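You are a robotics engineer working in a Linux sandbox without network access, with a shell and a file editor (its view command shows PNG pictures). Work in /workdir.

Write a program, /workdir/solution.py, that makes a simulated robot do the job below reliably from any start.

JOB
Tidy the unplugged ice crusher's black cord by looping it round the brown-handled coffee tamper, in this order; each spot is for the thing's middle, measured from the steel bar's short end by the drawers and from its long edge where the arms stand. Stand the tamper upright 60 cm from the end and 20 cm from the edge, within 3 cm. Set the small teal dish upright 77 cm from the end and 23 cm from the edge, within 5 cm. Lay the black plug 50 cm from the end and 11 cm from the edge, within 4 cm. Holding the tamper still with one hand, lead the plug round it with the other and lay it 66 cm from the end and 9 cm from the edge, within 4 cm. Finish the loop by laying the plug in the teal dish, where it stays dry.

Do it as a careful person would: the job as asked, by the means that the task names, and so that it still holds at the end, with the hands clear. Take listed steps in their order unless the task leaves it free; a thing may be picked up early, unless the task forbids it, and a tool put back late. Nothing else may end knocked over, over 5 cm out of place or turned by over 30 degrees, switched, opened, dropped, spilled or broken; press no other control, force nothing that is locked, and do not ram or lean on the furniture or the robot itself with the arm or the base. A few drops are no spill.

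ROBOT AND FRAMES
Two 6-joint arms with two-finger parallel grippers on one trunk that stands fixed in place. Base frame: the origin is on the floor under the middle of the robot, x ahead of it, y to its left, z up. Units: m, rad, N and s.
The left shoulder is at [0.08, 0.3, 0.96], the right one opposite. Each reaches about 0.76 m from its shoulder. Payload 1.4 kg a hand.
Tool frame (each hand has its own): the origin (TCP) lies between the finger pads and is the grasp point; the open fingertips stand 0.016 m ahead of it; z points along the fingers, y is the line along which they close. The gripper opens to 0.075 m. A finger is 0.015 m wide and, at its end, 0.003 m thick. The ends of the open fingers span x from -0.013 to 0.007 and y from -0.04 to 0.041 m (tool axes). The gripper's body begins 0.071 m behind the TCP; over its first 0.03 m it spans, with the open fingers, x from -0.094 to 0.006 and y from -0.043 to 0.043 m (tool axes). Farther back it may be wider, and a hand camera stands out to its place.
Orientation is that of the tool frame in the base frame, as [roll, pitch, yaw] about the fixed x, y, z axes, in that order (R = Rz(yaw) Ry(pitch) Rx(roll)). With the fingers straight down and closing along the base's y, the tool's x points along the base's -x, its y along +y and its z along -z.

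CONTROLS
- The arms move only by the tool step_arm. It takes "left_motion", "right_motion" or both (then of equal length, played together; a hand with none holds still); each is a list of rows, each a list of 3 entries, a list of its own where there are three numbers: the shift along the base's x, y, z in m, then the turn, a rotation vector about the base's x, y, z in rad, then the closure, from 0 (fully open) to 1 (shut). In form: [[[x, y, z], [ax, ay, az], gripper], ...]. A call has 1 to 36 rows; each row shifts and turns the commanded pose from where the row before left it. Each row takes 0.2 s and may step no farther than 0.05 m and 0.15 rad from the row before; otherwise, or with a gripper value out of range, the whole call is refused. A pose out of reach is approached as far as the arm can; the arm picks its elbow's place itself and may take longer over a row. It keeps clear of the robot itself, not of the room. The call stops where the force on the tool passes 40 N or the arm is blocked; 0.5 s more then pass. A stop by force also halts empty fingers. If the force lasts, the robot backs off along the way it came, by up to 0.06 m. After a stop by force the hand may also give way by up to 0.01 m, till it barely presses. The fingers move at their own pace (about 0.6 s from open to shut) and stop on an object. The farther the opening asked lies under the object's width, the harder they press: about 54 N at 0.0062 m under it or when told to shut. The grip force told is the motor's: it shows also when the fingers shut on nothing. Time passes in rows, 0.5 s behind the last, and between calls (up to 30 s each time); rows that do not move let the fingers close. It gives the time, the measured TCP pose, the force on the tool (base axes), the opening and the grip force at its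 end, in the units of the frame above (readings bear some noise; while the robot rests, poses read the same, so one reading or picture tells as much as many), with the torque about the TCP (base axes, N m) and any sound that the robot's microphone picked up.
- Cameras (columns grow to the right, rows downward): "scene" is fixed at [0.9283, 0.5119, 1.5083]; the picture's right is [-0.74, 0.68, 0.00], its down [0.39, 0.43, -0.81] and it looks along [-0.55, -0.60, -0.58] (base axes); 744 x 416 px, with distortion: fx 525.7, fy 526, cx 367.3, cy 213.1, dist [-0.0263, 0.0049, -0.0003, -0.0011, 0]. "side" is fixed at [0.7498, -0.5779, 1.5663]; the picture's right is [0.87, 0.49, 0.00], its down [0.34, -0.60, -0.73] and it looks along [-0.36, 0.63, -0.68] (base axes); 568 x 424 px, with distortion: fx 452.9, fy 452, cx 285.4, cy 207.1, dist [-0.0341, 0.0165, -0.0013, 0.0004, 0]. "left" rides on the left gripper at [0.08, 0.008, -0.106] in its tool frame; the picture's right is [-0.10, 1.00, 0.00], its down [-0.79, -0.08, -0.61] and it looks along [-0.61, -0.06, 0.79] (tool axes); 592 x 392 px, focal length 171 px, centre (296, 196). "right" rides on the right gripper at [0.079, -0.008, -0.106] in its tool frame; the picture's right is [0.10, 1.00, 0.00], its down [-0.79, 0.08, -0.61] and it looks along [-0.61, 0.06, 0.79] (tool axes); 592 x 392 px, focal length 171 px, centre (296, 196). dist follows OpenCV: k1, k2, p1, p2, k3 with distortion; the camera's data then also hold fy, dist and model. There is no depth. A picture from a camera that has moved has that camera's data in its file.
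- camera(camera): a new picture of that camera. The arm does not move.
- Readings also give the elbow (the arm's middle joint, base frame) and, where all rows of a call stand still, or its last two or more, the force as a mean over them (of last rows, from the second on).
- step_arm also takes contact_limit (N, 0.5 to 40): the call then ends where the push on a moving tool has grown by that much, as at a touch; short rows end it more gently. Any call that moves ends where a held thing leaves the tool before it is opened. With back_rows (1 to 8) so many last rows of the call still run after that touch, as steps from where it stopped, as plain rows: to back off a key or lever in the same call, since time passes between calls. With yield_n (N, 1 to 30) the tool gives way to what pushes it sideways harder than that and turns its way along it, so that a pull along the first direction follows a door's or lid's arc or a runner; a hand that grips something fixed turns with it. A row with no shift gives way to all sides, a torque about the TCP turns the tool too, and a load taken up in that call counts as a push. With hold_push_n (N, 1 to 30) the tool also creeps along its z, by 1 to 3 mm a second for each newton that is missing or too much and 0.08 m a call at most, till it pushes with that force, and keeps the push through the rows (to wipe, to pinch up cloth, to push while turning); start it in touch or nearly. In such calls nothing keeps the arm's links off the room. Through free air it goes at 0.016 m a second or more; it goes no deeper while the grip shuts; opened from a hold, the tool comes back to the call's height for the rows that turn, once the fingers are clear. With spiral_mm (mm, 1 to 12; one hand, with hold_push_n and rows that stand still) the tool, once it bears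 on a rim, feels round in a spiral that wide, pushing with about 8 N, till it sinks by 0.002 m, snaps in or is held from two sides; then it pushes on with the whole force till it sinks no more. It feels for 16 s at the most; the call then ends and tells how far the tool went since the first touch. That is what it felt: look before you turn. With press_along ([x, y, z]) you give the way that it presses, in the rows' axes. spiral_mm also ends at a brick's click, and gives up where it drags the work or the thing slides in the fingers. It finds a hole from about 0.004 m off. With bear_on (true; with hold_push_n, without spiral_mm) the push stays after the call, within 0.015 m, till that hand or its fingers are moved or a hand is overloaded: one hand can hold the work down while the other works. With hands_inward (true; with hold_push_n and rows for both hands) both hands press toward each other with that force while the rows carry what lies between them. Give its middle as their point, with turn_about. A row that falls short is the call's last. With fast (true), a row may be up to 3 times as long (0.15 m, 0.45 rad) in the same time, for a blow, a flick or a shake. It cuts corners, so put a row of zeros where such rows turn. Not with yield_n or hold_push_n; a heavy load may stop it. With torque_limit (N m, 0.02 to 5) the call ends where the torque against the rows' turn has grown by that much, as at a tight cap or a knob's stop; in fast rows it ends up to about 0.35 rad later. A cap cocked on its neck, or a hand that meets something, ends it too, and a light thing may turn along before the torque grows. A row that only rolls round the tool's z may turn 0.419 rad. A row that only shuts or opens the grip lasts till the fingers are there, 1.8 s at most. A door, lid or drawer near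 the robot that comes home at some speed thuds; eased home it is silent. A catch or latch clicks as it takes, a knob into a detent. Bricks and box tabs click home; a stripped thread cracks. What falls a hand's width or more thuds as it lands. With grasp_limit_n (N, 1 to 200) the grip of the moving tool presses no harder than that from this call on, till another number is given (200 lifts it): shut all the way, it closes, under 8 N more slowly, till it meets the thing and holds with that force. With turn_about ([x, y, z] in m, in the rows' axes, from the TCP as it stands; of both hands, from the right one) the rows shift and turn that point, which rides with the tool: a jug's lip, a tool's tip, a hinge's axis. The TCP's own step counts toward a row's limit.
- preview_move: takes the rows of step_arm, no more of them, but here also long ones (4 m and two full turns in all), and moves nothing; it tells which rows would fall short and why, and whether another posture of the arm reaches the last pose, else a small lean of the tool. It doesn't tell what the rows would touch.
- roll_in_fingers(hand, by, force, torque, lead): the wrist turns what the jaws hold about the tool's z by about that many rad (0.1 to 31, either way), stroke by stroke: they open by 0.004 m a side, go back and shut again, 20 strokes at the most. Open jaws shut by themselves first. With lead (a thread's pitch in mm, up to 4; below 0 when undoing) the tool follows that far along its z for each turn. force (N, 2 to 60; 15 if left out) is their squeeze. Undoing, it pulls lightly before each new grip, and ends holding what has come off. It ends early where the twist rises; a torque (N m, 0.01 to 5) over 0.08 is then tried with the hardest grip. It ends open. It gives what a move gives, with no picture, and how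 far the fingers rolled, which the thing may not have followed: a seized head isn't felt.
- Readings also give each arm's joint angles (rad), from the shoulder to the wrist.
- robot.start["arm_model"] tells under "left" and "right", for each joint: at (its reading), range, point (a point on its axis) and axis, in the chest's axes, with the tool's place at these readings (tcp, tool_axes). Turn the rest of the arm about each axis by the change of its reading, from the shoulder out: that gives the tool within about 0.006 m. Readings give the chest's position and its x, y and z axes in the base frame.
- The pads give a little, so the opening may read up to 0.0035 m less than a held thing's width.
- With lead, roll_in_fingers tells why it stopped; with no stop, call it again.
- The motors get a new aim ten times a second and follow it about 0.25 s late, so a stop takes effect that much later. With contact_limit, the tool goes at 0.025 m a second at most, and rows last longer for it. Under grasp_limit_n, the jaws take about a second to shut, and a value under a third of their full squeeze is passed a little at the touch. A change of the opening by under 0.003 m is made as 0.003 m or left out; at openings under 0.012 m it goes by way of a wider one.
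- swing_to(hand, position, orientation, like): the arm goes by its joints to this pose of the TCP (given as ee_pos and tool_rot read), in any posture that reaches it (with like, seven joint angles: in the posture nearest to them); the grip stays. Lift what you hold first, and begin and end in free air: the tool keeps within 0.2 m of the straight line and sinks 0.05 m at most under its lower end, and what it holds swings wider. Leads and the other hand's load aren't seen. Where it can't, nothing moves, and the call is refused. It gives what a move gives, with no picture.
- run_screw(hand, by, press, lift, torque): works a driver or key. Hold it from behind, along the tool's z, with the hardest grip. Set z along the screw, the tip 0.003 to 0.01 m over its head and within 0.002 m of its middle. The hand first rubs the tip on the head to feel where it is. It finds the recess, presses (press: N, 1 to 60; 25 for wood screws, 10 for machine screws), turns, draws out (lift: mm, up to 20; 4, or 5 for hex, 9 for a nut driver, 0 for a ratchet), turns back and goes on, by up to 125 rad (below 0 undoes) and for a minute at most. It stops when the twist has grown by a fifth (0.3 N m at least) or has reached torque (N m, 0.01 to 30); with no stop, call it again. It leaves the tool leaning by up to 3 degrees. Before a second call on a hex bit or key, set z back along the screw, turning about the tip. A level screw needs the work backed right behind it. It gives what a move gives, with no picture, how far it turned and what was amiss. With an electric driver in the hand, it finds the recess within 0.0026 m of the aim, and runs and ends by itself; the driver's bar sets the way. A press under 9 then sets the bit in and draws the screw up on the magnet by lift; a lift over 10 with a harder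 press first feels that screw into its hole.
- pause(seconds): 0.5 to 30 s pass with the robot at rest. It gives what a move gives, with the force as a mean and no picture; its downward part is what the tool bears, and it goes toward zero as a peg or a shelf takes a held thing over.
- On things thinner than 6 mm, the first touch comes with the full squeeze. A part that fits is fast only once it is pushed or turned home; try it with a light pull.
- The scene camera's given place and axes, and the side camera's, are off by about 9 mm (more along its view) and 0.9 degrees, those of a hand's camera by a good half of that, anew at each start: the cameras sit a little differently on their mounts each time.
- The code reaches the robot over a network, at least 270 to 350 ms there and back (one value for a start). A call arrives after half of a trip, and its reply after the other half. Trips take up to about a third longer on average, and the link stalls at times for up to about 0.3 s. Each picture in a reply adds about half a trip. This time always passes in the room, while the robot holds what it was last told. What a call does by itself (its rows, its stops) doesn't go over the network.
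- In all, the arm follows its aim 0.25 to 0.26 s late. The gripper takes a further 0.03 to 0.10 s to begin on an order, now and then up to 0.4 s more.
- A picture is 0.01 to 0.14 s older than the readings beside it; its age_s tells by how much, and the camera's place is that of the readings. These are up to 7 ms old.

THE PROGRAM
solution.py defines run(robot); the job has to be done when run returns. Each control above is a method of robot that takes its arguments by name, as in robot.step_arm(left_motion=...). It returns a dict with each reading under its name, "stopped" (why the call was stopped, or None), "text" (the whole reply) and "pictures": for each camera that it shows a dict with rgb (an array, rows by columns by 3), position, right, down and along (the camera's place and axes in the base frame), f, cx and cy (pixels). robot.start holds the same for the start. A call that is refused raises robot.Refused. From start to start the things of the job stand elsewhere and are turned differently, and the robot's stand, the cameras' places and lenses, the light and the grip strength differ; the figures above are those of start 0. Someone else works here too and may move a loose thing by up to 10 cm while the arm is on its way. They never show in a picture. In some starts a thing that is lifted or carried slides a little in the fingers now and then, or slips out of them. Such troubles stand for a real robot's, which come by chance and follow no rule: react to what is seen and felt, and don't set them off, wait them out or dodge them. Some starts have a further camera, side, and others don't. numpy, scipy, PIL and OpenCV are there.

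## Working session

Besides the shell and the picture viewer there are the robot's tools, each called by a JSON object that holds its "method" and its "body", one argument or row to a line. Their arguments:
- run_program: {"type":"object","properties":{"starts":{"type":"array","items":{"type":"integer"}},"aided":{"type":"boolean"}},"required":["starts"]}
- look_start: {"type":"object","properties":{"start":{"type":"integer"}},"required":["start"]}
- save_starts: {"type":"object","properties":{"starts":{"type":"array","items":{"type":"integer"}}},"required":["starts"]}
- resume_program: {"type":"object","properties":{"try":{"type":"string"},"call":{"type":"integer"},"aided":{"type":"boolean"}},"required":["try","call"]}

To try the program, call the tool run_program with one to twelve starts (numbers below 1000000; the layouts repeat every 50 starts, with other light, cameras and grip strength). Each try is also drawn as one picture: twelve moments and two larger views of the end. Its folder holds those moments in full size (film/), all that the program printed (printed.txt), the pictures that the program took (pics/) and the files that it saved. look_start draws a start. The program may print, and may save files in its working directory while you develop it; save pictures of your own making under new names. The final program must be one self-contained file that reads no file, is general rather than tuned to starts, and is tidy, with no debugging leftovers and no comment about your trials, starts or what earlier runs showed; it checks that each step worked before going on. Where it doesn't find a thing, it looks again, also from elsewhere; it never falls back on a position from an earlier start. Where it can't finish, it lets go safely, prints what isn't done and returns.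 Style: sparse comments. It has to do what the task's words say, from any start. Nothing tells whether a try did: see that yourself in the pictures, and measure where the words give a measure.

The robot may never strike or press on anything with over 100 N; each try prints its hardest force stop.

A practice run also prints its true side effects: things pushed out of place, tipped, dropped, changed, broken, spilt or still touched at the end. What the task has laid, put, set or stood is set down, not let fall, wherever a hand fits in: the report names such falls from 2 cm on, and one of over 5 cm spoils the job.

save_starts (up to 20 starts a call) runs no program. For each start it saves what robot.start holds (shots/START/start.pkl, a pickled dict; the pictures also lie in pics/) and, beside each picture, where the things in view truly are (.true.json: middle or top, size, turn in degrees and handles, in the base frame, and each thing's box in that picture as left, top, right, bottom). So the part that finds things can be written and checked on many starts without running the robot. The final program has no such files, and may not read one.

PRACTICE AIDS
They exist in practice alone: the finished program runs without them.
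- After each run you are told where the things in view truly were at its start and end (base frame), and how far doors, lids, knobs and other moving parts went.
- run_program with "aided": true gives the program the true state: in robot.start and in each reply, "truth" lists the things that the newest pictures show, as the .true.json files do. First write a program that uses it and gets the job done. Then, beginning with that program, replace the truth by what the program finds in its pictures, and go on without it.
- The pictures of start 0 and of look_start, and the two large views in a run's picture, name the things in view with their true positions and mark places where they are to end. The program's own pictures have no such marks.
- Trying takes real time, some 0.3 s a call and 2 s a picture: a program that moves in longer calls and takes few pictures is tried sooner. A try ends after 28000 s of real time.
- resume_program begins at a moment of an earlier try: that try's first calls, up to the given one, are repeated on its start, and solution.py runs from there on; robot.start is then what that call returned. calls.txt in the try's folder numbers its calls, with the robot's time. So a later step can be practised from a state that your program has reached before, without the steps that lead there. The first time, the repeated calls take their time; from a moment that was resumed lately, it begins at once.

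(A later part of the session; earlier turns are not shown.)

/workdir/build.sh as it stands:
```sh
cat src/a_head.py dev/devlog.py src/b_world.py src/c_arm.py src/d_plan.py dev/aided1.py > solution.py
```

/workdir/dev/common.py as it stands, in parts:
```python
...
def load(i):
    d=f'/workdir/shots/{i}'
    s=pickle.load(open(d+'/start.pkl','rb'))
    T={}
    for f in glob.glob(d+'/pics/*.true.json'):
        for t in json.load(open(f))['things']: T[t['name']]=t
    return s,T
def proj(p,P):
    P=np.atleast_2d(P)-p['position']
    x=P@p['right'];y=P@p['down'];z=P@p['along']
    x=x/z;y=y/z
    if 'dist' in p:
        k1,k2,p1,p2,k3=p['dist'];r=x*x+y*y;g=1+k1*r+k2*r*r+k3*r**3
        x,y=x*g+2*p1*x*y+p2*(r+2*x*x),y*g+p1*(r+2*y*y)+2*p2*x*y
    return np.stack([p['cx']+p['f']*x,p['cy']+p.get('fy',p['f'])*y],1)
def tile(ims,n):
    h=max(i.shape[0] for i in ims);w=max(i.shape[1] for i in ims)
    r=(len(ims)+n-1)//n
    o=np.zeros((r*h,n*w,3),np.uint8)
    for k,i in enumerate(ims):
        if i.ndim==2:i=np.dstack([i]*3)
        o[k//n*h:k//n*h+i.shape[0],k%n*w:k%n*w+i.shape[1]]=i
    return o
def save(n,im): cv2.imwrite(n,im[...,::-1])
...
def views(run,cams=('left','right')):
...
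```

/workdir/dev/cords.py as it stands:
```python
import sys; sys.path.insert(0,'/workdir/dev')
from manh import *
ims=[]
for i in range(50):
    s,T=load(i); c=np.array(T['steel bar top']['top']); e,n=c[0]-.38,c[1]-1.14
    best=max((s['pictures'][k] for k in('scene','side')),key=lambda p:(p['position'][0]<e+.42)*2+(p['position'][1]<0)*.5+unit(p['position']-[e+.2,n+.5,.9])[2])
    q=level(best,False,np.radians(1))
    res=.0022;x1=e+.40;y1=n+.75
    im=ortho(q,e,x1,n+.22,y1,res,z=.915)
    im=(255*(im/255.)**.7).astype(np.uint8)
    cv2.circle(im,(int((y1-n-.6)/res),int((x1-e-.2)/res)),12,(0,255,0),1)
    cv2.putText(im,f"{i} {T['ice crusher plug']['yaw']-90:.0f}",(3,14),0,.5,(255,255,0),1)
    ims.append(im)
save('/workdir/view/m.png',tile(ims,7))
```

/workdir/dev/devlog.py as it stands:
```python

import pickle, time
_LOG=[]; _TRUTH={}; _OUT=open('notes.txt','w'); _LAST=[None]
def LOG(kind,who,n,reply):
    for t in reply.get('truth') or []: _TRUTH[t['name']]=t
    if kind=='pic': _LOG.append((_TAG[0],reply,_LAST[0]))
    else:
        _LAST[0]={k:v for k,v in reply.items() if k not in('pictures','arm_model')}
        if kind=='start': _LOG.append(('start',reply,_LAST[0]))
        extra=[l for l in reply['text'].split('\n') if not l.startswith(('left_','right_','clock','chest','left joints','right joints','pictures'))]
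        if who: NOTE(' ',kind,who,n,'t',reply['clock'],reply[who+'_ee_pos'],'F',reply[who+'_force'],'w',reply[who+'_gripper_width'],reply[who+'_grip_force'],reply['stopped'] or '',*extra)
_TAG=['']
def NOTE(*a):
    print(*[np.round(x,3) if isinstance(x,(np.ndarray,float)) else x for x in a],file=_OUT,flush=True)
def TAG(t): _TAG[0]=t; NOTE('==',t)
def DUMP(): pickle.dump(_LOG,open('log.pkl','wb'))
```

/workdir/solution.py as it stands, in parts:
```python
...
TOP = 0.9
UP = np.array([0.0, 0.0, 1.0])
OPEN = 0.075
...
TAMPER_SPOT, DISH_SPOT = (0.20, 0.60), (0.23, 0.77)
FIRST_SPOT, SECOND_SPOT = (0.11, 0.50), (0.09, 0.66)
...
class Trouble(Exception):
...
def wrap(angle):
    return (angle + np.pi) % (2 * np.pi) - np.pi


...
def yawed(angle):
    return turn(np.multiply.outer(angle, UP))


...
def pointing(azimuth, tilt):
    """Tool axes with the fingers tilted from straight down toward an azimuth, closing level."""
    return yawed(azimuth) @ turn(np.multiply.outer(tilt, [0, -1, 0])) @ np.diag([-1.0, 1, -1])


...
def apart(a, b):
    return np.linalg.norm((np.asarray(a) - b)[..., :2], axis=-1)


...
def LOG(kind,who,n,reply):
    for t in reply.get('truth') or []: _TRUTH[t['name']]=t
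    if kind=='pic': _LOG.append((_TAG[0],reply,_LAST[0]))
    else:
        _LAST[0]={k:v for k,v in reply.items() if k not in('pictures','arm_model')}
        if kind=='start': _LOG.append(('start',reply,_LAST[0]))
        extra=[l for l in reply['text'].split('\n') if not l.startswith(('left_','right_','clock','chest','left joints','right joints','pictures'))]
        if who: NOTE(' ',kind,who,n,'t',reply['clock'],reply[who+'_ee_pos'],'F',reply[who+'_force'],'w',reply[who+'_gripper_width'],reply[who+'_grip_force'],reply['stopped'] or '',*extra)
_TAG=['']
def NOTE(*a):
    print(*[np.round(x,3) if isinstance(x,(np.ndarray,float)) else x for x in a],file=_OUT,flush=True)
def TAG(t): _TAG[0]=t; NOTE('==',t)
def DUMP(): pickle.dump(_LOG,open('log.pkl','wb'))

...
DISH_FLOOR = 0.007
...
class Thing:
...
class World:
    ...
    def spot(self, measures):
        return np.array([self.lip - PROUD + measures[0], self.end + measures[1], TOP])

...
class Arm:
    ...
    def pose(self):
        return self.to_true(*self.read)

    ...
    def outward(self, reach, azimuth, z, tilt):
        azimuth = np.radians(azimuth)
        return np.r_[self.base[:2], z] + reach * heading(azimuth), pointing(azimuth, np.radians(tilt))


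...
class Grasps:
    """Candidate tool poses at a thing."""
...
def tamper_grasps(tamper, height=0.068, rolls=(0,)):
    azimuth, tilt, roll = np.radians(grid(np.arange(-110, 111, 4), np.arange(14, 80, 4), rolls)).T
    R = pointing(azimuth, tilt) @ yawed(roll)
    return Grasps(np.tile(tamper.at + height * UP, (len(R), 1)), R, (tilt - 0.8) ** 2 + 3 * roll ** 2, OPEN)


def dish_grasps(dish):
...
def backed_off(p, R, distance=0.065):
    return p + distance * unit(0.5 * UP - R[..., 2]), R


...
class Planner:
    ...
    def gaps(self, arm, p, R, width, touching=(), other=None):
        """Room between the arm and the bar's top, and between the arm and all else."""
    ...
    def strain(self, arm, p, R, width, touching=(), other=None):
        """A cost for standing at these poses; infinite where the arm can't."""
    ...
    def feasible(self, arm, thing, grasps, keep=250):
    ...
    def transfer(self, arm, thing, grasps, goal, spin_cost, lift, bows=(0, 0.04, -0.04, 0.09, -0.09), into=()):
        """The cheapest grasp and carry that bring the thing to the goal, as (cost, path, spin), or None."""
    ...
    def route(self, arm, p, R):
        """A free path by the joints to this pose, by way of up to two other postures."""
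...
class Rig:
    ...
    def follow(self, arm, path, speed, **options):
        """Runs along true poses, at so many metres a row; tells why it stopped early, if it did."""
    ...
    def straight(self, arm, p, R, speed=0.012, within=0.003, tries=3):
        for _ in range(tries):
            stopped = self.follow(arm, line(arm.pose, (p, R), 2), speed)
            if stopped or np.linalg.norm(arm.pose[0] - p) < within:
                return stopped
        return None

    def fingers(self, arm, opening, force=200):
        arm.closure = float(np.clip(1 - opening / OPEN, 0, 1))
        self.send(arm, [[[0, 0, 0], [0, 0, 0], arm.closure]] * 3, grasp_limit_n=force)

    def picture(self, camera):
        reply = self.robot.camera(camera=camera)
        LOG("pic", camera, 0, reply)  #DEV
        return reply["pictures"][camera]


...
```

View /workdir/view/m.png

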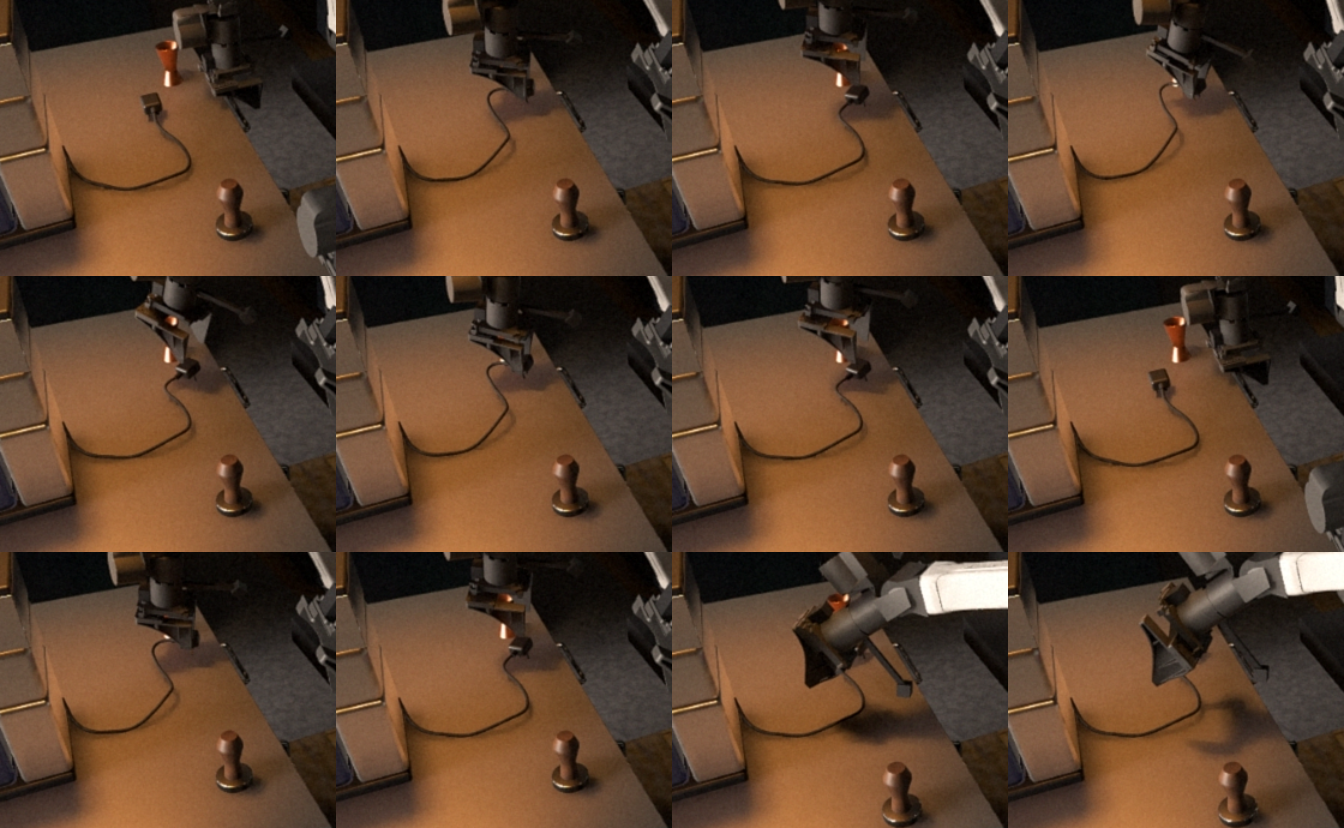

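```bash
cd /workdir && python - <<'E'
import sys; sys.path.insert(0,'dev')
from common import *
for v in views('008',('scene','left','right')):
    print(v['k'],v['tag'],v['cam'],v['last']['clock'],v['T']['coffee tamper']['centre'])
E
cat > dev/aided2.py <<'E'

NAMES={'tamper':'coffee tamper','dish':'olive dish','plug':'ice crusher plug','jigger':'copper jigger'}
class Job:
    def __init__(s,robot):
        LOG('start',None,0,robot.start)
        s.rig=Rig(robot); s.arms=s.rig.arms; s.left,s.right=s.arms['left'],s.arms['right']
        s.world=World(); s.plan=Planner(s.world,s.arms); s.theta=None; s.held={}
        s.update()
    def update(s):
        c=_TRUTH['steel bar top']['top'];w=s.world
        w.lip,w.end=c[0]-.36,c[1]-1.143; w.crusher=np.array([c[0]-.055,c[1]-.55,TOP])
        for n,t in NAMES.items():
            if n in s.held: continue
            t=_TRUTH[t];th=Thing(n,np.r_[t['centre'][:2],TOP]);w.things[n]=th
            if n=='plug':
                y=np.radians(t['yaw']);th.axes=yawed(y);th.middle=np.array(t['centre'])+[0,0,.010 if t['tilt']<30 else 0]
                phi=y-np.pi/2
                s.theta=(np.radians(-30)+(phi+np.radians(30))%(2*np.pi)) if s.theta is None else s.theta+wrap(phi-s.theta)
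    def look(s,*cams):
        for c in cams: s.rig.picture(c)
        s.update()
    def tell(s):
        o=s.world.spot((0,0));f=lambda n:((np.array(_TRUTH[NAMES[n]]['centre'])-o)*1000).round().astype(int)
        t=_TRUTH['ice crusher plug'];print(_TAG[0],'plug',f('plug'),'th',round(np.degrees(s.theta)),'tilt',t['tilt'],'tamper',f('tamper')[:2],'dish',f('dish')[:2])
    def go(s,arm,p,R):
        s.rig.follow(arm,s.plan.route(arm,p,R),.035)
    def home(s,arm):
        s.go(arm,*arm.outward(.27,10 if arm is s.left else -10,1.1,28))
    def take(s,arm,name,planner,force=200):
        for _ in range(4):
            th=s.world.things[name];t=time.time()
            plan,opening=planner(th)
            if plan is None: raise Trouble('no plan '+name)
            cost,(P,R),spin=plan
            NOTE('plan',name,arm.side,cost,'spin',np.degrees(spin),'tilt',np.degrees(np.arccos(-R[0,2,2])),'y',R[0,:,1],time.time()-t)
            s.go(arm,*backed_off(P[0],R[0])); s.look(arm.side)
            if apart(s.world.things[name].at,th.at)>.006: NOTE('MOVED far');print('moved far',name);continue
            s.rig.fingers(arm,opening)
            s.rig.straight(arm,*backed_off(P[0],R[0],.03),tries=1); s.look(arm.side)
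            if apart(s.world.things[name].at,th.at)>.006: NOTE('MOVED mid');print('moved mid',name);s.back(arm);continue
            s.rig.straight(arm,P[0],R[0]); s.look(arm.side)
            if apart(s.world.things[name].at,th.at)>.012: NOTE('MOVED near');print('moved near',name);s.back(arm);continue
            s.rig.fingers(arm,0,force); s.rig.picture(arm.side)
            if arm.width<.0005 and name!='dish': print('missed',name);s.release(arm,OPEN);s.look(arm.side);continue
            off=arm.pose[0]-P[0]
            return (P+off,R),spin
        raise Trouble('no grasp')
    def back(s,arm): s.rig.straight(arm,*backed_off(*arm.pose),tries=1)
    def release(s,arm,opening):
        s.rig.fingers(arm,opening); s.rig.picture(arm.side); s.back(arm); s.rig.fingers(arm,OPEN)
    def carry(s,arm,P,R):
        s.rig.straight(arm,P[1],R[1]);s.rig.follow(arm,(P[2:-1],R[2:-1]),.015);s.rig.straight(arm,P[-2],R[-1])
        s.rig.picture('scene');s.rig.picture(arm.side)
    def down(s,arm,P,R):
        s.rig.straight(arm,P[-1]-.002*UP,R[-1],speed=.008,tries=2)
    def planner(s,arm,gr,goal,sc,lift,**kw):
        return lambda th:(s.plan.transfer(arm,th,gr(th),goal,sc,lift,**kw),gr(th).opening)
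    def move(s,arm,name,gr,goal,sc,lift,**kw):
        (P,R),spin=s.take(arm,name,s.planner(arm,gr,goal,sc,lift,**kw))
        s.carry(arm,P,R);s.down(arm,P,R)
        s.release(arm,s.world.things[name].release)
        if name=='plug': s.theta+=spin
        s.look(arm.side,'scene');s.tell()
    def run(s):
        w=s.world;L,Rr=s.left,s.right
        for a in(L,Rr):
            s.rig.straight(a,a.pose[0]*[1,1,0]+[0,0,max(.97,a.pose[0][2])],a.pose[1],.03,tries=1); s.go(a,*a.outward(.3,-10 if a is L else 0,1.11,30))
        TAG('survey');s.look('left','right');s.tell()
        def face(t,k=1.): return lambda sp:k*(s.theta+sp-np.radians(t))**2
        TAG('aside');goal=w.spot((.05,.39))
        (P,R),spin=s.take(Rr,'plug',s.planner(Rr,plug_grasps,goal,face(-50,.5),(.012,.012)))
        s.carry(Rr,P,R);s.down(Rr,P,R);s.theta+=spin
        s.held['plug']=1;pl=w.things['plug'];pl.middle=pl.middle+goal-pl.at;pl.at=goal;s.tell()
        TAG('tamper');s.move(L,'tamper',tamper_grasps,w.spot(TAMPER_SPOT),lambda sp:.1*sp**2,(.015,.015))
        TAG('dish');s.move(L,'dish',dish_grasps,w.spot(DISH_SPOT),lambda sp:.1*sp**2,(.015,.015))
        s.home(L)
        TAG('first');g=Grasps(P[-1:],R[-1:],np.zeros(1),.036)
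        plan=s.plan.transfer(Rr,pl,g,w.spot(FIRST_SPOT),face(-20,.3),(.012,.012))
        if plan is None: raise Trouble('no first')
        _,(P,R),spin=plan;s.carry(Rr,P,R);s.down(Rr,P,R);s.release(Rr,.06);s.theta+=spin;s.held={}
        s.look('right','scene');s.tell();s.home(Rr);s.look('right','left')
        TAG('hold');goal=w.spot(SECOND_SPOT)+[-.013,-.01,0]
        def hold(th):
            g=tamper_grasps(th,.073,(-20,-10,0,10));g.p=g.p-.004*g.R[...,2];g.cost*=.1
            mate=(goal+.03*UP,pointing(np.radians(15),np.radians(42)))
            g=g[np.isfinite(s.plan.strain(L,g.p,g.R,OPEN,('tamper',)))]
            rw=Rr.width;Rr.width=.06
            gap=s.plan.gaps(L,g.p,g.R,.036,('tamper',),mate)[1];Rr.width=rw
            k=np.argmax(gap-.01*g.cost);NOTE('hold gap',gap[k],g.R[k,:,2])
            return (0,(g.p[k:k+1],g.R[k:k+1]),0),OPEN
        s.take(L,'tamper',hold,20)
        TAG('second');s.move(Rr,'plug',plug_grasps,goal,face(-40,.3),(.012,.012),bows=(-.025,-.01,-.04,0,.02))
        s.home(Rr);s.release(L,OPEN);s.home(L);s.look('left','right')
        TAG('last');s.move(L,'plug',plug_grasps,w.things['dish'].at+DISH_FLOOR*UP,face(-80,.5),(.05,.05),into=('dish',))
        s.home(L);s.look('scene','left');s.tell()
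def run(robot):
    try: Job(robot).run()
    except Trouble as e: print('TROUBLE',e)
    finally: DUMP()
E
sed -i 's/aided1/aided2/' build.sh; sh build.sh
cat > dev/t3.py <<'E'
import sys; sys.path.insert(0,'/workdir/dev'); sys.path.insert(0,'/workdir')
import os; os.chdir('/tmp')
from common import *
import solution as S
from solution import *
class Fake:
    def __init__(s,st): s.start=st
for i in range(0,50):
    st,T=load(i); st=dict(st); st['truth']=list(T.values()); st['text']=''
    if not all(n in T for n in NAMES.values()): continue
    S._TRUTH.clear(); j=Job(Fake(st)); w=j.world
    for a in (j.left,j.right): a.read=a.outward(.27,10 if a is j.left else -10,1.1,28)
    w.things['tamper'].at=w.spot(TAMPER_SPOT)
    th=w.things['dish'];g=dish_grasps(th);f=j.plan.feasible(j.left,th,g)
    t=time.time();p=j.plan.transfer(j.left,th,g,w.spot(DISH_SPOT),lambda sp:.1*sp**2,(.015,.015))
    print(i,round(w.lip,2),th.at[:2],len(g.p),len(f.p),None if p is None else (round(p[0],2),round(np.degrees(p[2])),round(np.degrees(np.arccos(-p[1][1][0,2,2])))),round(time.time()-t,2))
E
python dev/t3.py
```

```text
0 start scene 0.0 [0.464, 0.089, 0.944]
0 start right 0.0 [0.464, 0.089, 0.944]
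0 start left 0.0 [0.464, 0.089, 0.944]
1 survey left 6.7 [0.464, 0.089, 0.944]
2 survey right 6.7 [0.464, 0.089, 0.944]
3 aside right 14.3 [0.464, 0.089, 0.944]
4 aside right 21.5 [0.464, 0.089, 0.944]
5 aside scene 30.9 [0.464, 0.089, 0.944]
6 aside right 39.8 [0.464, 0.089, 0.944]
7 aside scene 39.8 [0.464, 0.089, 0.944]
9 tamper left 48.5 [0.489, 0.15, 0.944]
10 tamper left 54.3 [0.489, 0.15, 0.944]
11 tamper scene 62.5 [0.489, 0.15, 0.944]
12 tamper left 71.4 [0.489, 0.15, 0.944]
13 tamper scene 71.4 [0.489, 0.15, 0.944]
0 0.47 [0.598 0.223] 24000 1000 (np.float64(0.28), 8, 33) 0.32
1 0.32 [0.589 0.13 ] 24000 1000 (np.float64(0.0), 0, 24) 0.39
2 0.32 [0.392 0.292] 24000 1000 (np.float64(0.0), 0, 24) 0.47
3 0.42 [0.646 0.31 ] 24000 1000 (np.float64(0.0), 0, 24) 0.31
4 0.42 [0.466 0.233] 24000 1000 (np.float64(0.06), -16, 27) 0.4
5 0.42 [0.657 0.281] 24000 1000 (np.float64(0.02), 0, 27) 0.29
6 0.37 [0.623 0.24 ] 24000 1000 (np.float64(0.0), 0, 24) 0.31
7 0.37 [0.603 0.257] 24000 1000 (np.float64(0.0), 0, 24) 0.33
8 0.42 [0.538 0.213] 24000 1000 (np.float64(0.0), 0, 24) 0.37
9 0.37 [0.41 0.3 ] 24000 1000 (np.float64(0.0), 8, 24) 0.42
10 0.42 [0.548 0.298] 24000 1000 (np.float64(0.02), 0, 27) 0.36
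11 0.37 [0.431 0.234] 24000 1000 (np.float64(0.0), 0, 24) 0.39
12 0.42 [0.618 0.172] 24000 1000 (np.float64(0.02), 0, 27) 0.32
13 0.37 [0.459 0.226] 24000 1000 (np.float64(0.0), 0, 24) 0.4
14 0.42 [0.46  0.186] 24000 1000 (np.float64(0.02), 0, 27) 0.41
15 0.42 [0.664 0.172] 24000 1000 (np.float64(0.06), -16, 27) 0.31
16 0.42 [0.586 0.256] 24000 1000 (np.float64(0.06), 16, 27) 0.37
17 0.37 [0.625 0.174] 24000 1000 (np.float64(0.0), 0, 24) 0.33
18 0.37 [0.533 0.315] 24000 1000 (np.float64(0.0), 0, 24) 0.37
19 0.42 [0.624 0.262] 24000 1000 (np.float64(0.0), 0, 24) 0.35
20 0.42 [0.583 0.275] 24000 1000 (np.float64(0.06), 16, 27) 0.38
21 0.42 [0.577 0.276] 24000 1000 (np.float64(0.01), -8, 24) 0.37
22 0.37 [0.648 0.23 ] 24000 1000 (np.float64(0.0), 0, 24) 0.31
23 0.37 [0.441 0.285] 24000 1000 (np.float64(0.0), 0, 24) 0.42
24 0.37 [0.446 0.305] 24000 1000 (np.float64(0.0), 0, 24) 0.41
25 0.42 [0.657 0.283] 24000 1000 (np.float64(0.0), 0, 24) 0.3
26 0.37 [0.532 0.235] 24000 1000 (np.float64(0.0), 0, 24) 0.36
27 0.37 [0.488 0.249] 24000 1000 (np.float64(0.0), 0, 24) 0.39
28 0.42 [0.482 0.238] 24000 1000 (np.float64(0.02), 8, 27) 0.37
29 0.37 [0.618 0.289] 24000 1000 (np.float64(0.0), 0, 24) 0.33
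30 0.37 [0.571 0.212] 24000 1000 (np.float64(0.0), 0, 24) 0.36
31 0.42 [0.513 0.263] 24000 1000 (np.float64(0.0), 8, 24) 0.37
32 0.42 [0.512 0.258] 24000 1000 (np.float64(0.03), 0, 24) 0.38
33 0.42 [0.544 0.268] 24000 1000 (np.float64(0.02), 8, 24) 0.35
34 0.37 [0.563 0.309] 24000 1000 (np.float64(0.0), 0, 24) 0.38
35 0.37 [0.469 0.173] 24000 1000 (np.float64(0.0), 0, 24) 0.39
36 0.42 [0.502 0.247] 24000 1000 (np.float64(0.09), -16, 27) 0.39
37 0.42 [0.525 0.213] 24000 1000 (np.float64(0.09), -16, 27) 0.37
38 0.37 [0.528 0.262] 24000 1000 (np.float64(0.0), 0, 24) 0.36
39 0.42 [0.544 0.148] 24000 1000 (np.float64(0.06), -16, 27) 0.36
40 0.37 [0.554 0.17 ] 24000 1000 (np.float64(0.0), 0, 24) 0.36
41 0.42 [0.547 0.253] 24000 1000 (np.float64(0.08), -24, 27) 0.35
42 0.37 [0.604 0.247] 24000 1000 (np.float64(0.0), 0, 24) 0.33
43 0.37 [0.467 0.172] 24000 1000 (np.float64(0.0), 8, 24) 0.39
44 0.42 [0.584 0.235] 24000 1000 (np.float64(0.06), 16, 27) 0.36
45 0.47 [0.664 0.219] 24000 1000 (np.float64(0.24), -8, 33) 0.3
46 0.42 [0.465 0.239] 24000 1000 (np.float64(0.0), 0, 24) 0.39
47 0.42 [0.651 0.18 ] 24000 1000 (np.float64(0.06), -16, 27) 0.29
48 0.37 [0.638 0.215] 24000 1000 (np.float64(0.0), 0, 24) 0.31
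49 0.32 [0.596 0.309] 24000 1000 (np.float64(0.0), 0, 24) 0.35
```

{"method": "run_program", "body": {
  "starts": [9,0],
  "aided": true
}}

```text
start 9: the program ran to its end; ended at 220 s after 155 calls; force stops 0; side effects: none; picture: runs/009_start9/film.png
truly, at the start (base frame, m): coffee tamper middle [0.464, 0.089, 0.944], turned 176.0 degrees; steel bar top top [0.73, 0.45, 0.9], turned -90.0 degrees; olive dish middle [0.41, 0.3, 0.918], turned 99.0 degrees; ice crusher plug middle [0.515, -0.277, 0.921], turned -179.0 degrees; copper jigger middle [0.45, -0.4, 0.943], turned 90.0 degrees; ice crusher cord middle [0.562, -0.123, 0.915]; spoon drawer middle [0.573, -0.4, 0.722], slid to 0.0 (shut 0.0, open 0.46); ice maker flap middle [0.341, 0.665, 0.671], turned to -0.0 degrees (shut 0.0, open 95.0); juice cupboard door middle [0.36, 0.139, 0.474], turned to 0.0 degrees (shut 0.0, open 105.0)
truly, at the end (base frame, m): coffee tamper middle [0.591, -0.066, 0.948], turned 96.0 degrees; steel bar top top [0.73, 0.45, 0.9], turned -90.0 degrees; olive dish middle [0.585, 0.087, 0.918], turned 125.0 degrees; ice crusher plug middle [0.576, 0.081, 0.923], turned -10.0 degrees; copper jigger middle [0.45, -0.4, 0.943], turned 90.0 degrees; teaspoon middle [0.442, -0.275, 0.692], turned -78.0 degrees
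truly, parts that move: spoon drawer slides from 0 (shut) to 460 (open) mm: 0 at the start, 0 to 0 on the way, 0 at the end; ice maker flap turns from 0 (shut) to 95 (open) degrees: -0 at the start, -0 to -0 on the way, -0 at the end; juice cupboard door turns from 0 (shut) to 105 (open) degrees: 0 at the start, 0 to 0 on the way, 0 at the end; ice crusher hopper drawer slides from 0 (shut) to 170 (open) mm: 0 at the start, 0 to 0 on the way, 0 at the end
survey plug [160 416  21] th 91 tilt 8 tamper [109 782] dish [ 55 993]
aside plug [ 50 390  22] th -5 tilt 6 tamper [109 782] dish [ 55 993]
tamper plug [ 50 389  22] th -5 tilt 7 tamper [202 599] dish [ 55 993]
dish plug [ 50 389  22] th -5 tilt 7 tamper [202 599] dish [229 768]
first plug [ 89 445  21] th 58 tilt 1 tamper [212 619] dish [229 768]
second plug [ 28 628  20] th -16 tilt 21 tamper [208 616] dish [229 768]
last plug [221 774  23] th -100 tilt 43 tamper [236 627] dish [230 780]
last plug [221 774  23] th -100 tilt 43 tamper [236 627] dish [230 780]

start 0: the program ran to its end; ended at 217 s after 159 calls; force stops 0; side effects: none; picture: runs/009_start0/film.png
truly, at the start (base frame, m): coffee tamper middle [0.514, -0.041, 0.944], turned 91.0 degrees; steel bar top top [0.83, 0.45, 0.9], turned -90.0 degrees; olive dish middle [0.598, 0.223, 0.918], turned -88.0 degrees; ice crusher plug middle [0.594, -0.268, 0.921], turned 154.0 degrees; copper jigger middle [0.55, -0.4, 0.943], turned 90.0 degrees; ice crusher cord middle [0.671, -0.119, 0.913]; spoon drawer middle [0.673, -0.4, 0.722], slid to 0.0 (shut 0.0, open 0.46); ice maker flap middle [0.441, 0.665, 0.671], turned to -0.0 degrees (shut 0.0, open 95.0); juice cupboard door middle [0.46, 0.139, 0.474], turned to 0.0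 degrees (shut 0.0, open 105.0)
truly, at the end (base frame, m): coffee tamper middle [0.682, -0.006, 0.944], turned 149.0 degrees; steel bar top top [0.83, 0.45, 0.9], turned -90.0 degrees; olive dish middle [0.678, 0.078, 0.918], turned -94.0 degrees; ice crusher plug middle [0.668, 0.079, 0.928], turned 6.0 degrees; copper jigger middle [0.55, -0.4, 0.943], turned 90.0 degrees
truly, parts that move: spoon drawer slides from 0 (shut) to 460 (open) mm: 0 at the start, 0 to 0 on the way, 0 at the end; ice maker flap turns from 0 (shut) to 95 (open) degrees: -0 at the start, -0 to -0 on the way, -0 at the end; juice cupboard door turns from 0 (shut) to 105 (open) degrees: 0 at the start, 0 to 0 on the way, 0 at the end; ice crusher hopper drawer slides from 0 (shut) to 170 (open) mm: 0 at the start, 0 to 0 on the way, 0 at the end
survey plug [139 425  21] th 64 tilt 7 tamper [ 59 652] dish [143 916]
aside plug [ 53 389  25] th 0 tilt 10 tamper [ 59 652] dish [143 916]
tamper plug [ 52 388  24] th 0 tilt 10 tamper [202 601] dish [143 916]
dish plug [ 52 387  25] th 0 tilt 10 tamper [202 601] dish [233 770]
first plug [ 89 450  21] th 46 tilt 7 tamper [223 687] dish [233 770]
second plug [ 26 637  21] th -22 tilt 4 tamper [225 687] dish [233 770]
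last plug [213 772  28] th -84 tilt 60 tamper [227 687] dish [223 771]
last plug [213 772  28] th -84 tilt 60 tamper [227 687] dish [223 771]
```

```bash
cd /workdir && cat > dev/seq.py <<'E'
import sys; sys.path.insert(0,'/workdir/dev')
from common import *
ims=[]
for run in sys.argv[1:]:
  for v in views(run,('scene',)):
    T=v['T'];c=np.array(T['steel bar top']['top'])+[-.375,-1.143,0]
    u=proj(v['pic'],c+[.15,.58,.04])[0];d=np.linalg.norm(v['pic']['position']-c-[.15,.58,0]);h=int(.24*v['pic']['f']/d)
    im=cv2.getRectSubPix(v['pic']['rgb'],(2*h,int(1.6*h)),tuple(u));im=cv2.resize(im,(330,264),interpolation=cv2.INTER_CUBIC)
    im=(255*(im/255.)**.75).astype(np.uint8)
    cv2.putText(im,f"{v['tag']} {v['last']['clock']:.0f}",(5,16),0,.5,(255,255,0),1);ims.append(im)
save('/workdir/view/m.png',tile(ims,4))
E
python dev/seq.py 009_start0; grep -A40 "== first" runs/009_start0/notes.txt
```

```text
== first
  step right 2 t 100.0 [0.504, -0.3036, 0.9486] F [-6.1, -1.9, -3.5] w 0.038 51.1 
  step right 10 t 102.9 [0.5625, -0.2011, 0.9544] F [-8.6, -3.7, -3.6] w 0.038 51.4 
  step right 1 t 104.0 [0.566, -0.1916, 0.9464] F [8.1, 3.0, 2.8] w 0.038 50.8 
  step right 2 t 106.2 [0.564, -0.1915, 0.9361] F [7.0, 0.9, 5.2] w 0.038 51.7 
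  step right 1 t 107.3 [0.5637, -0.1918, 0.9359] F [6.4, 2.1, 4.7] w 0.038 51.0 
  step right 3 t 108.9 [0.5671, -0.1907, 0.9363] F [2.0, 0.0, 2.3] w 0.06 0.1 
  step right 6 t 111.5 [0.5497, -0.1866, 0.9837] F [11.4, 2.6, 2.5] w 0.06 0.0 
  step right 3 t 113.1 [0.5486, -0.1867, 0.9835] F [0.9, 0.2, -0.9] w 0.075 0.0 
  step right 9 t 117.0 [0.3279, -0.3447, 1.1095] F [4.5, -2.3, 5.9] w 0.075 0.1 
== hold
hold gap 0.037 [ 0.635 -0.657 -0.407]
plan tamper left 0 spin 0.0 tilt 66.0 y [0.719 0.695 0.   ] 0.014
  step left 14 t 121.7 [0.6403, 0.0333, 1.0235] F [-10.9, 5.1, -3.7] w 0.075 0.0 
  step left 3 t 123.7 [0.6401, 0.0333, 1.0242] F [-6.7, 2.0, -1.7] w 0.075 0.0 
  step left 4 t 125.3 [0.6601, 0.0126, 0.9958] F [-7.8, 2.9, 0.9] w 0.075 0.0 
  step left 3 t 127.3 [0.6765, -0.0049, 0.9763] F [-13.3, 6.3, -2.1] w 0.075 0.0 
  step left 3 t 132.3 [0.6755, -0.0072, 0.9715] F [-8.0, 3.4, -0.3] w 0.037 16.4 
== second
plan plug right 0.345 spin -56.0 tilt 48.0 y [-0.732  0.681  0.017] 0.357
  step right 9 t 135.8 [0.5181, -0.2748, 0.9884] F [-6.1, 0.7, -0.9] w 0.075 0.1 
  step right 3 t 137.8 [0.518, -0.2746, 0.9884] F [-2.8, 0.5, -0.2] w 0.075 0.1 
  step right 4 t 139.4 [0.5338, -0.2543, 0.9626] F [-1.9, -1.3, 1.6] w 0.075 0.1 
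  step right 3 t 141.4 [0.5425, -0.2443, 0.9344] F [1.1, -0.5, 2.5] w 0.075 0.1 
  step right 3 t 143.8 [0.5441, -0.244, 0.9346] F [0.8, -1.1, 1.7] w 0.036 54.3 
  step right 2 t 145.5 [0.5398, -0.2439, 0.9368] F [-5.0, 0.2, -1.6] w 0.036 53.7 
  step right 1 t 146.6 [0.5434, -0.2442, 0.9461] F [-5.2, 0.8, -2.3] w 0.036 53.3 
  step right 15 t 150.4 [0.5297, -0.0534, 0.9455] F [-10.3, -7.9, -2.5] w 0.036 53.3 
  step right 1 t 152.0 [0.5318, -0.044, 0.9456] F [-1.7, -1.9, 0.1] w 0.036 54.2 
  step right 2 t 154.7 [0.5349, -0.0399, 0.9385] F [0.7, -0.2, 1.4] w 0.036 54.2 
  step right 1 t 155.8 [0.536, -0.0391, 0.9384] F [5.7, 4.3, 4.0] w 0.036 53.9 
  step right 3 t 157.4 [0.5355, -0.0377, 0.9374] F [2.4, 3.5, 2.2] w 0.06 0.7 
  step right 6 t 160.0 [0.499, -0.029, 0.9752] F [-2.2, -5.0, -3.3] w 0.06 0.0 
  step right 3 t 161.6 [0.4993, -0.029, 0.9769] F [0.4, -1.3, -1.6] w 0.074 0.1 
  step right 13 t 166.7 [0.3262, -0.3453, 1.1033] F [0.2, 0.7, -2.7] w 0.074 0.0 
  step left 3 t 168.4 [0.677, -0.0064, 0.9717] F [-2.7, 1.2, -1.2] w 0.075 0.0 
  step left 6 t 170.9 [0.6428, 0.0251, 1.0044] F [8.9, -3.8, 0.7] w 0.075 0.0 
  step left 3 t 172.3 [0.6429, 0.0252, 1.0042] F [6.6, -2.7, 0.3] w 0.075 0.1 
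  step left 14 t 176.0 [0.3306, 0.3465, 1.1103] F [2.7, -0.9, 4.3] w 0.075 0.0 
== last
plan plug left 1.35 spin -24.0 tilt 56.0 y [0.191 0.973 0.131] 0.139
```

View /workdir/view/m.png

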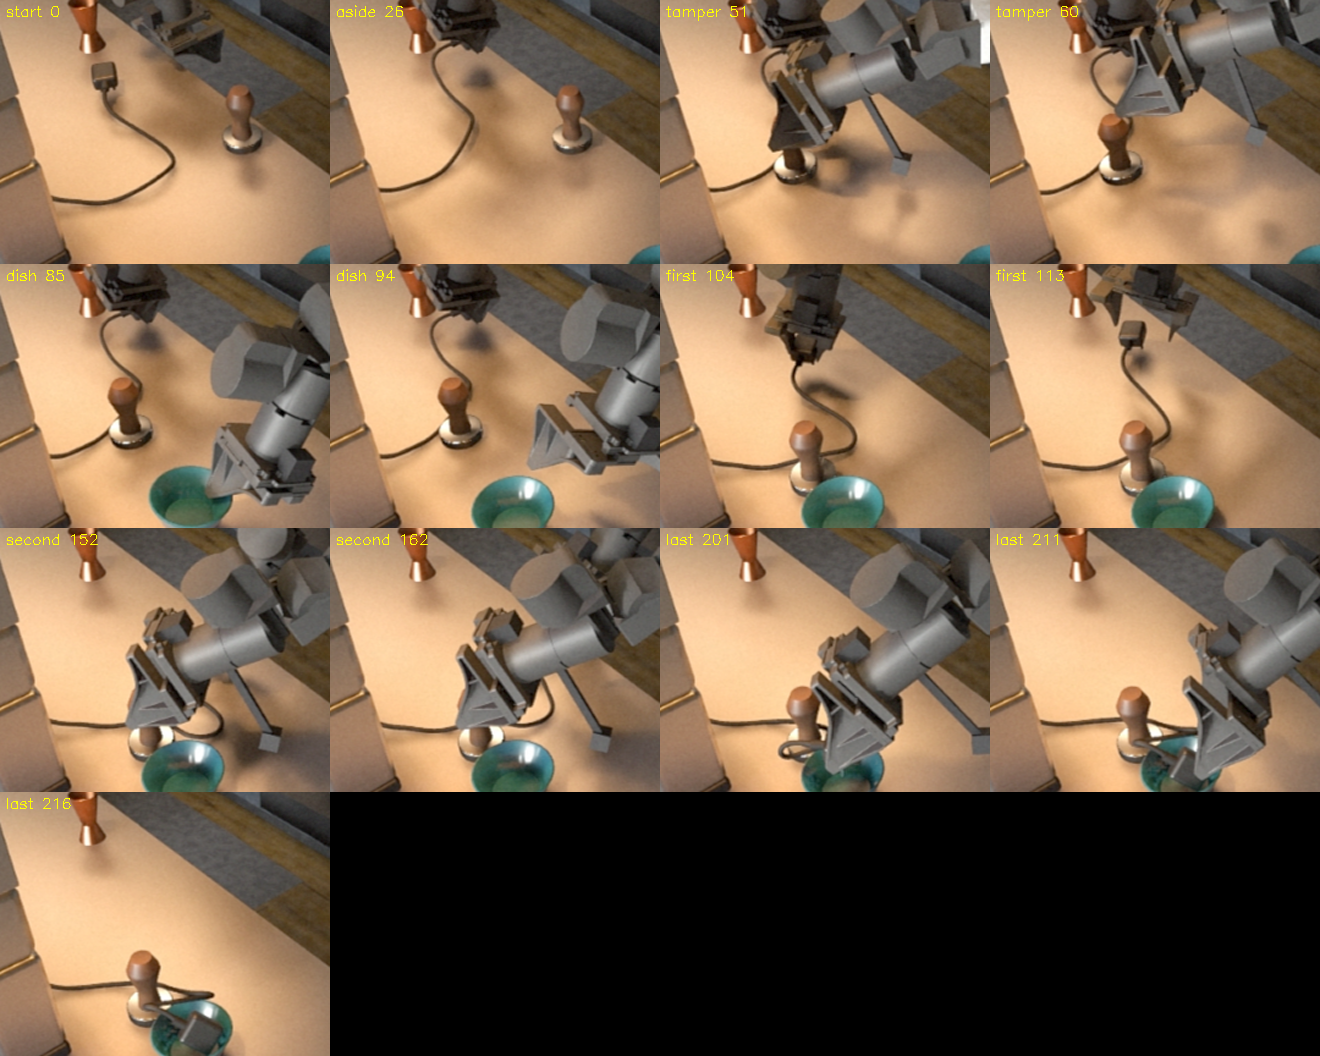

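```bash
cd /workdir && python dev/cords.py; which gcc g++ cc clang tcc; python -c "import numba" ; pip list 2>/dev/null | head -40
```

```text
which: no gcc in (/usr/local/sbin:/usr/local/bin:/usr/sbin:/usr/bin:/sbin:/bin)
which: no g++ in (/usr/local/sbin:/usr/local/bin:/usr/sbin:/usr/bin:/sbin:/bin)
which: no cc in (/usr/local/sbin:/usr/local/bin:/usr/sbin:/usr/bin:/sbin:/bin)
which: no clang in (/usr/local/sbin:/usr/local/bin:/usr/sbin:/usr/bin:/sbin:/bin)
which: no tcc in (/usr/local/sbin:/usr/local/bin:/usr/sbin:/usr/bin:/sbin:/bin)
Traceback (most recent call last):
  File "<string>", line 1, in <module>
    import numba
ModuleNotFoundError: No module named 'numba'
```

View /workdir/view/m.png

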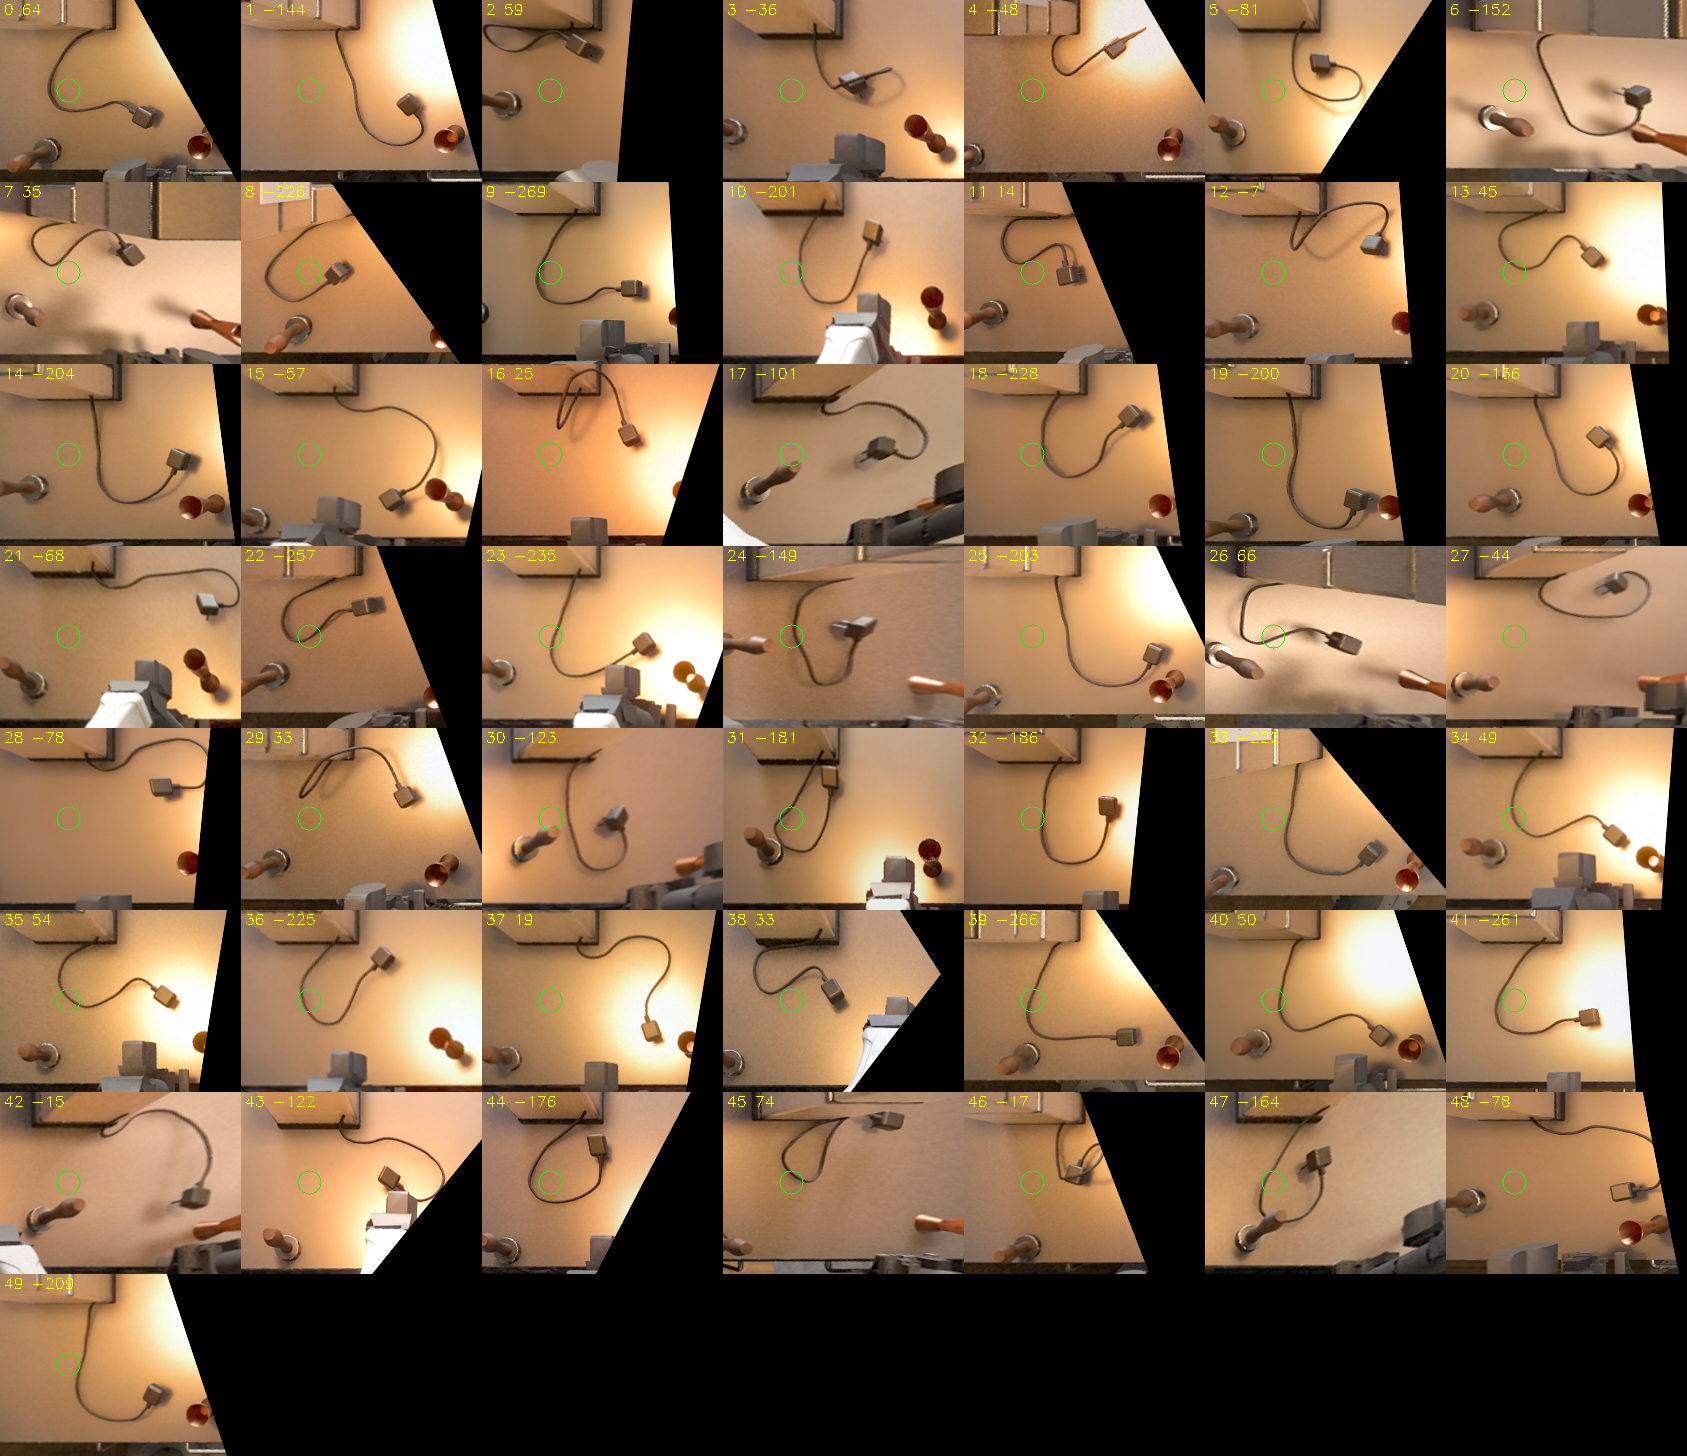

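```bash
cd /workdir && python - <<'E'
import sys; sys.path.insert(0,'dev')
from common import *
for r in('009_start0','009_start9'):
  last=None
  for v in views(r,('scene','left','right')):
    T=v['T'];c=np.array(T['steel bar top']['top'])+[-.375,-1.143,0]
    t=T['coffee tamper'];p=T['ice crusher plug']
    f=lambda t:(((np.array(t['centre'])-c)*1000).round().astype(int).tolist(),t['yaw'],t['tilt'])
    cur=(f(t),f(p))
    if cur!=last and v['last']['clock']>90: print(v['k'],v['tag'],v['cam'],v['last']['clock'],*cur)
    last=cur
E
python dev/seq.py 009_start9
```

```text
27 first scene 104.0 ([223, 687, 44], 149.0, 0) ([113, 498, 32], 133.0, 9)
29 first right 108.9 ([223, 687, 44], 149.0, 0) ([89, 450, 21], 136.0, 7)
37 hold left 132.3 ([224, 687, 44], 149.0, 0) ([89, 450, 21], 136.0, 7)
38 second right 135.8 ([225, 687, 44], 149.0, 0) ([89, 450, 21], 136.0, 7)
41 second right 143.8 ([225, 687, 44], 149.0, 0) ([90, 449, 22], 136.0, 8)
42 second scene 152.0 ([225, 687, 44], 149.0, 0) ([82, 639, 29], 81.0, 9)
44 second right 157.4 ([225, 687, 44], 149.0, 0) ([78, 636, 21], 80.0, 6)
45 second right 161.6 ([225, 687, 44], 149.0, 0) ([26, 637, 21], 68.0, 4)
53 last left 188.8 ([225, 687, 44], 149.0, 0) ([25, 639, 22], 77.0, 4)
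54 last scene 200.6 ([227, 687, 44], 149.0, 0) ([231, 772, 61], 53.0, 13)
56 last left 206.6 ([227, 687, 44], 149.0, 0) ([239, 762, 26], 16.0, 63)
57 last left 210.8 ([227, 687, 44], 149.0, 0) ([213, 772, 28], 6.0, 60)
27 first scene 107.0 ([213, 619, 48], 135.0, 10) ([109, 496, 34], 132.0, 10)
29 first right 112.3 ([212, 619, 48], 136.0, 10) ([89, 445, 21], 148.0, 1)
37 hold left 135.0 ([208, 616, 49], 141.0, 6) ([88, 443, 21], 146.0, 2)
38 second right 139.0 ([208, 616, 49], 141.0, 6) ([88, 442, 21], 145.0, 1)
41 second right 148.4 ([208, 616, 49], 141.0, 6) ([87, 442, 22], 146.0, 1)
42 second scene 156.6 ([208, 616, 49], 141.0, 6) ([74, 650, 40], 82.0, 5)
44 second right 160.8 ([208, 616, 49], 141.0, 5) ([30, 637, 20], 72.0, 31)
45 second right 165.2 ([208, 616, 49], 141.0, 5) ([28, 628, 20], 74.0, 21)
47 second left 171.5 ([211, 620, 48], 141.0, 12) ([27, 628, 20], 74.0, 22)
53 last left 192.7 ([211, 620, 48], 141.0, 12) ([25, 619, 20], 76.0, 19)
54 last scene 203.3 ([238, 626, 49], 96.0, 14) ([232, 766, 69], 21.0, 19)
56 last left 209.6 ([237, 627, 48], 96.0, 12) ([224, 769, 24], -2.0, 45)
57 last left 213.9 ([236, 627, 48], 96.0, 12) ([221, 774, 23], -10.0, 43)
```

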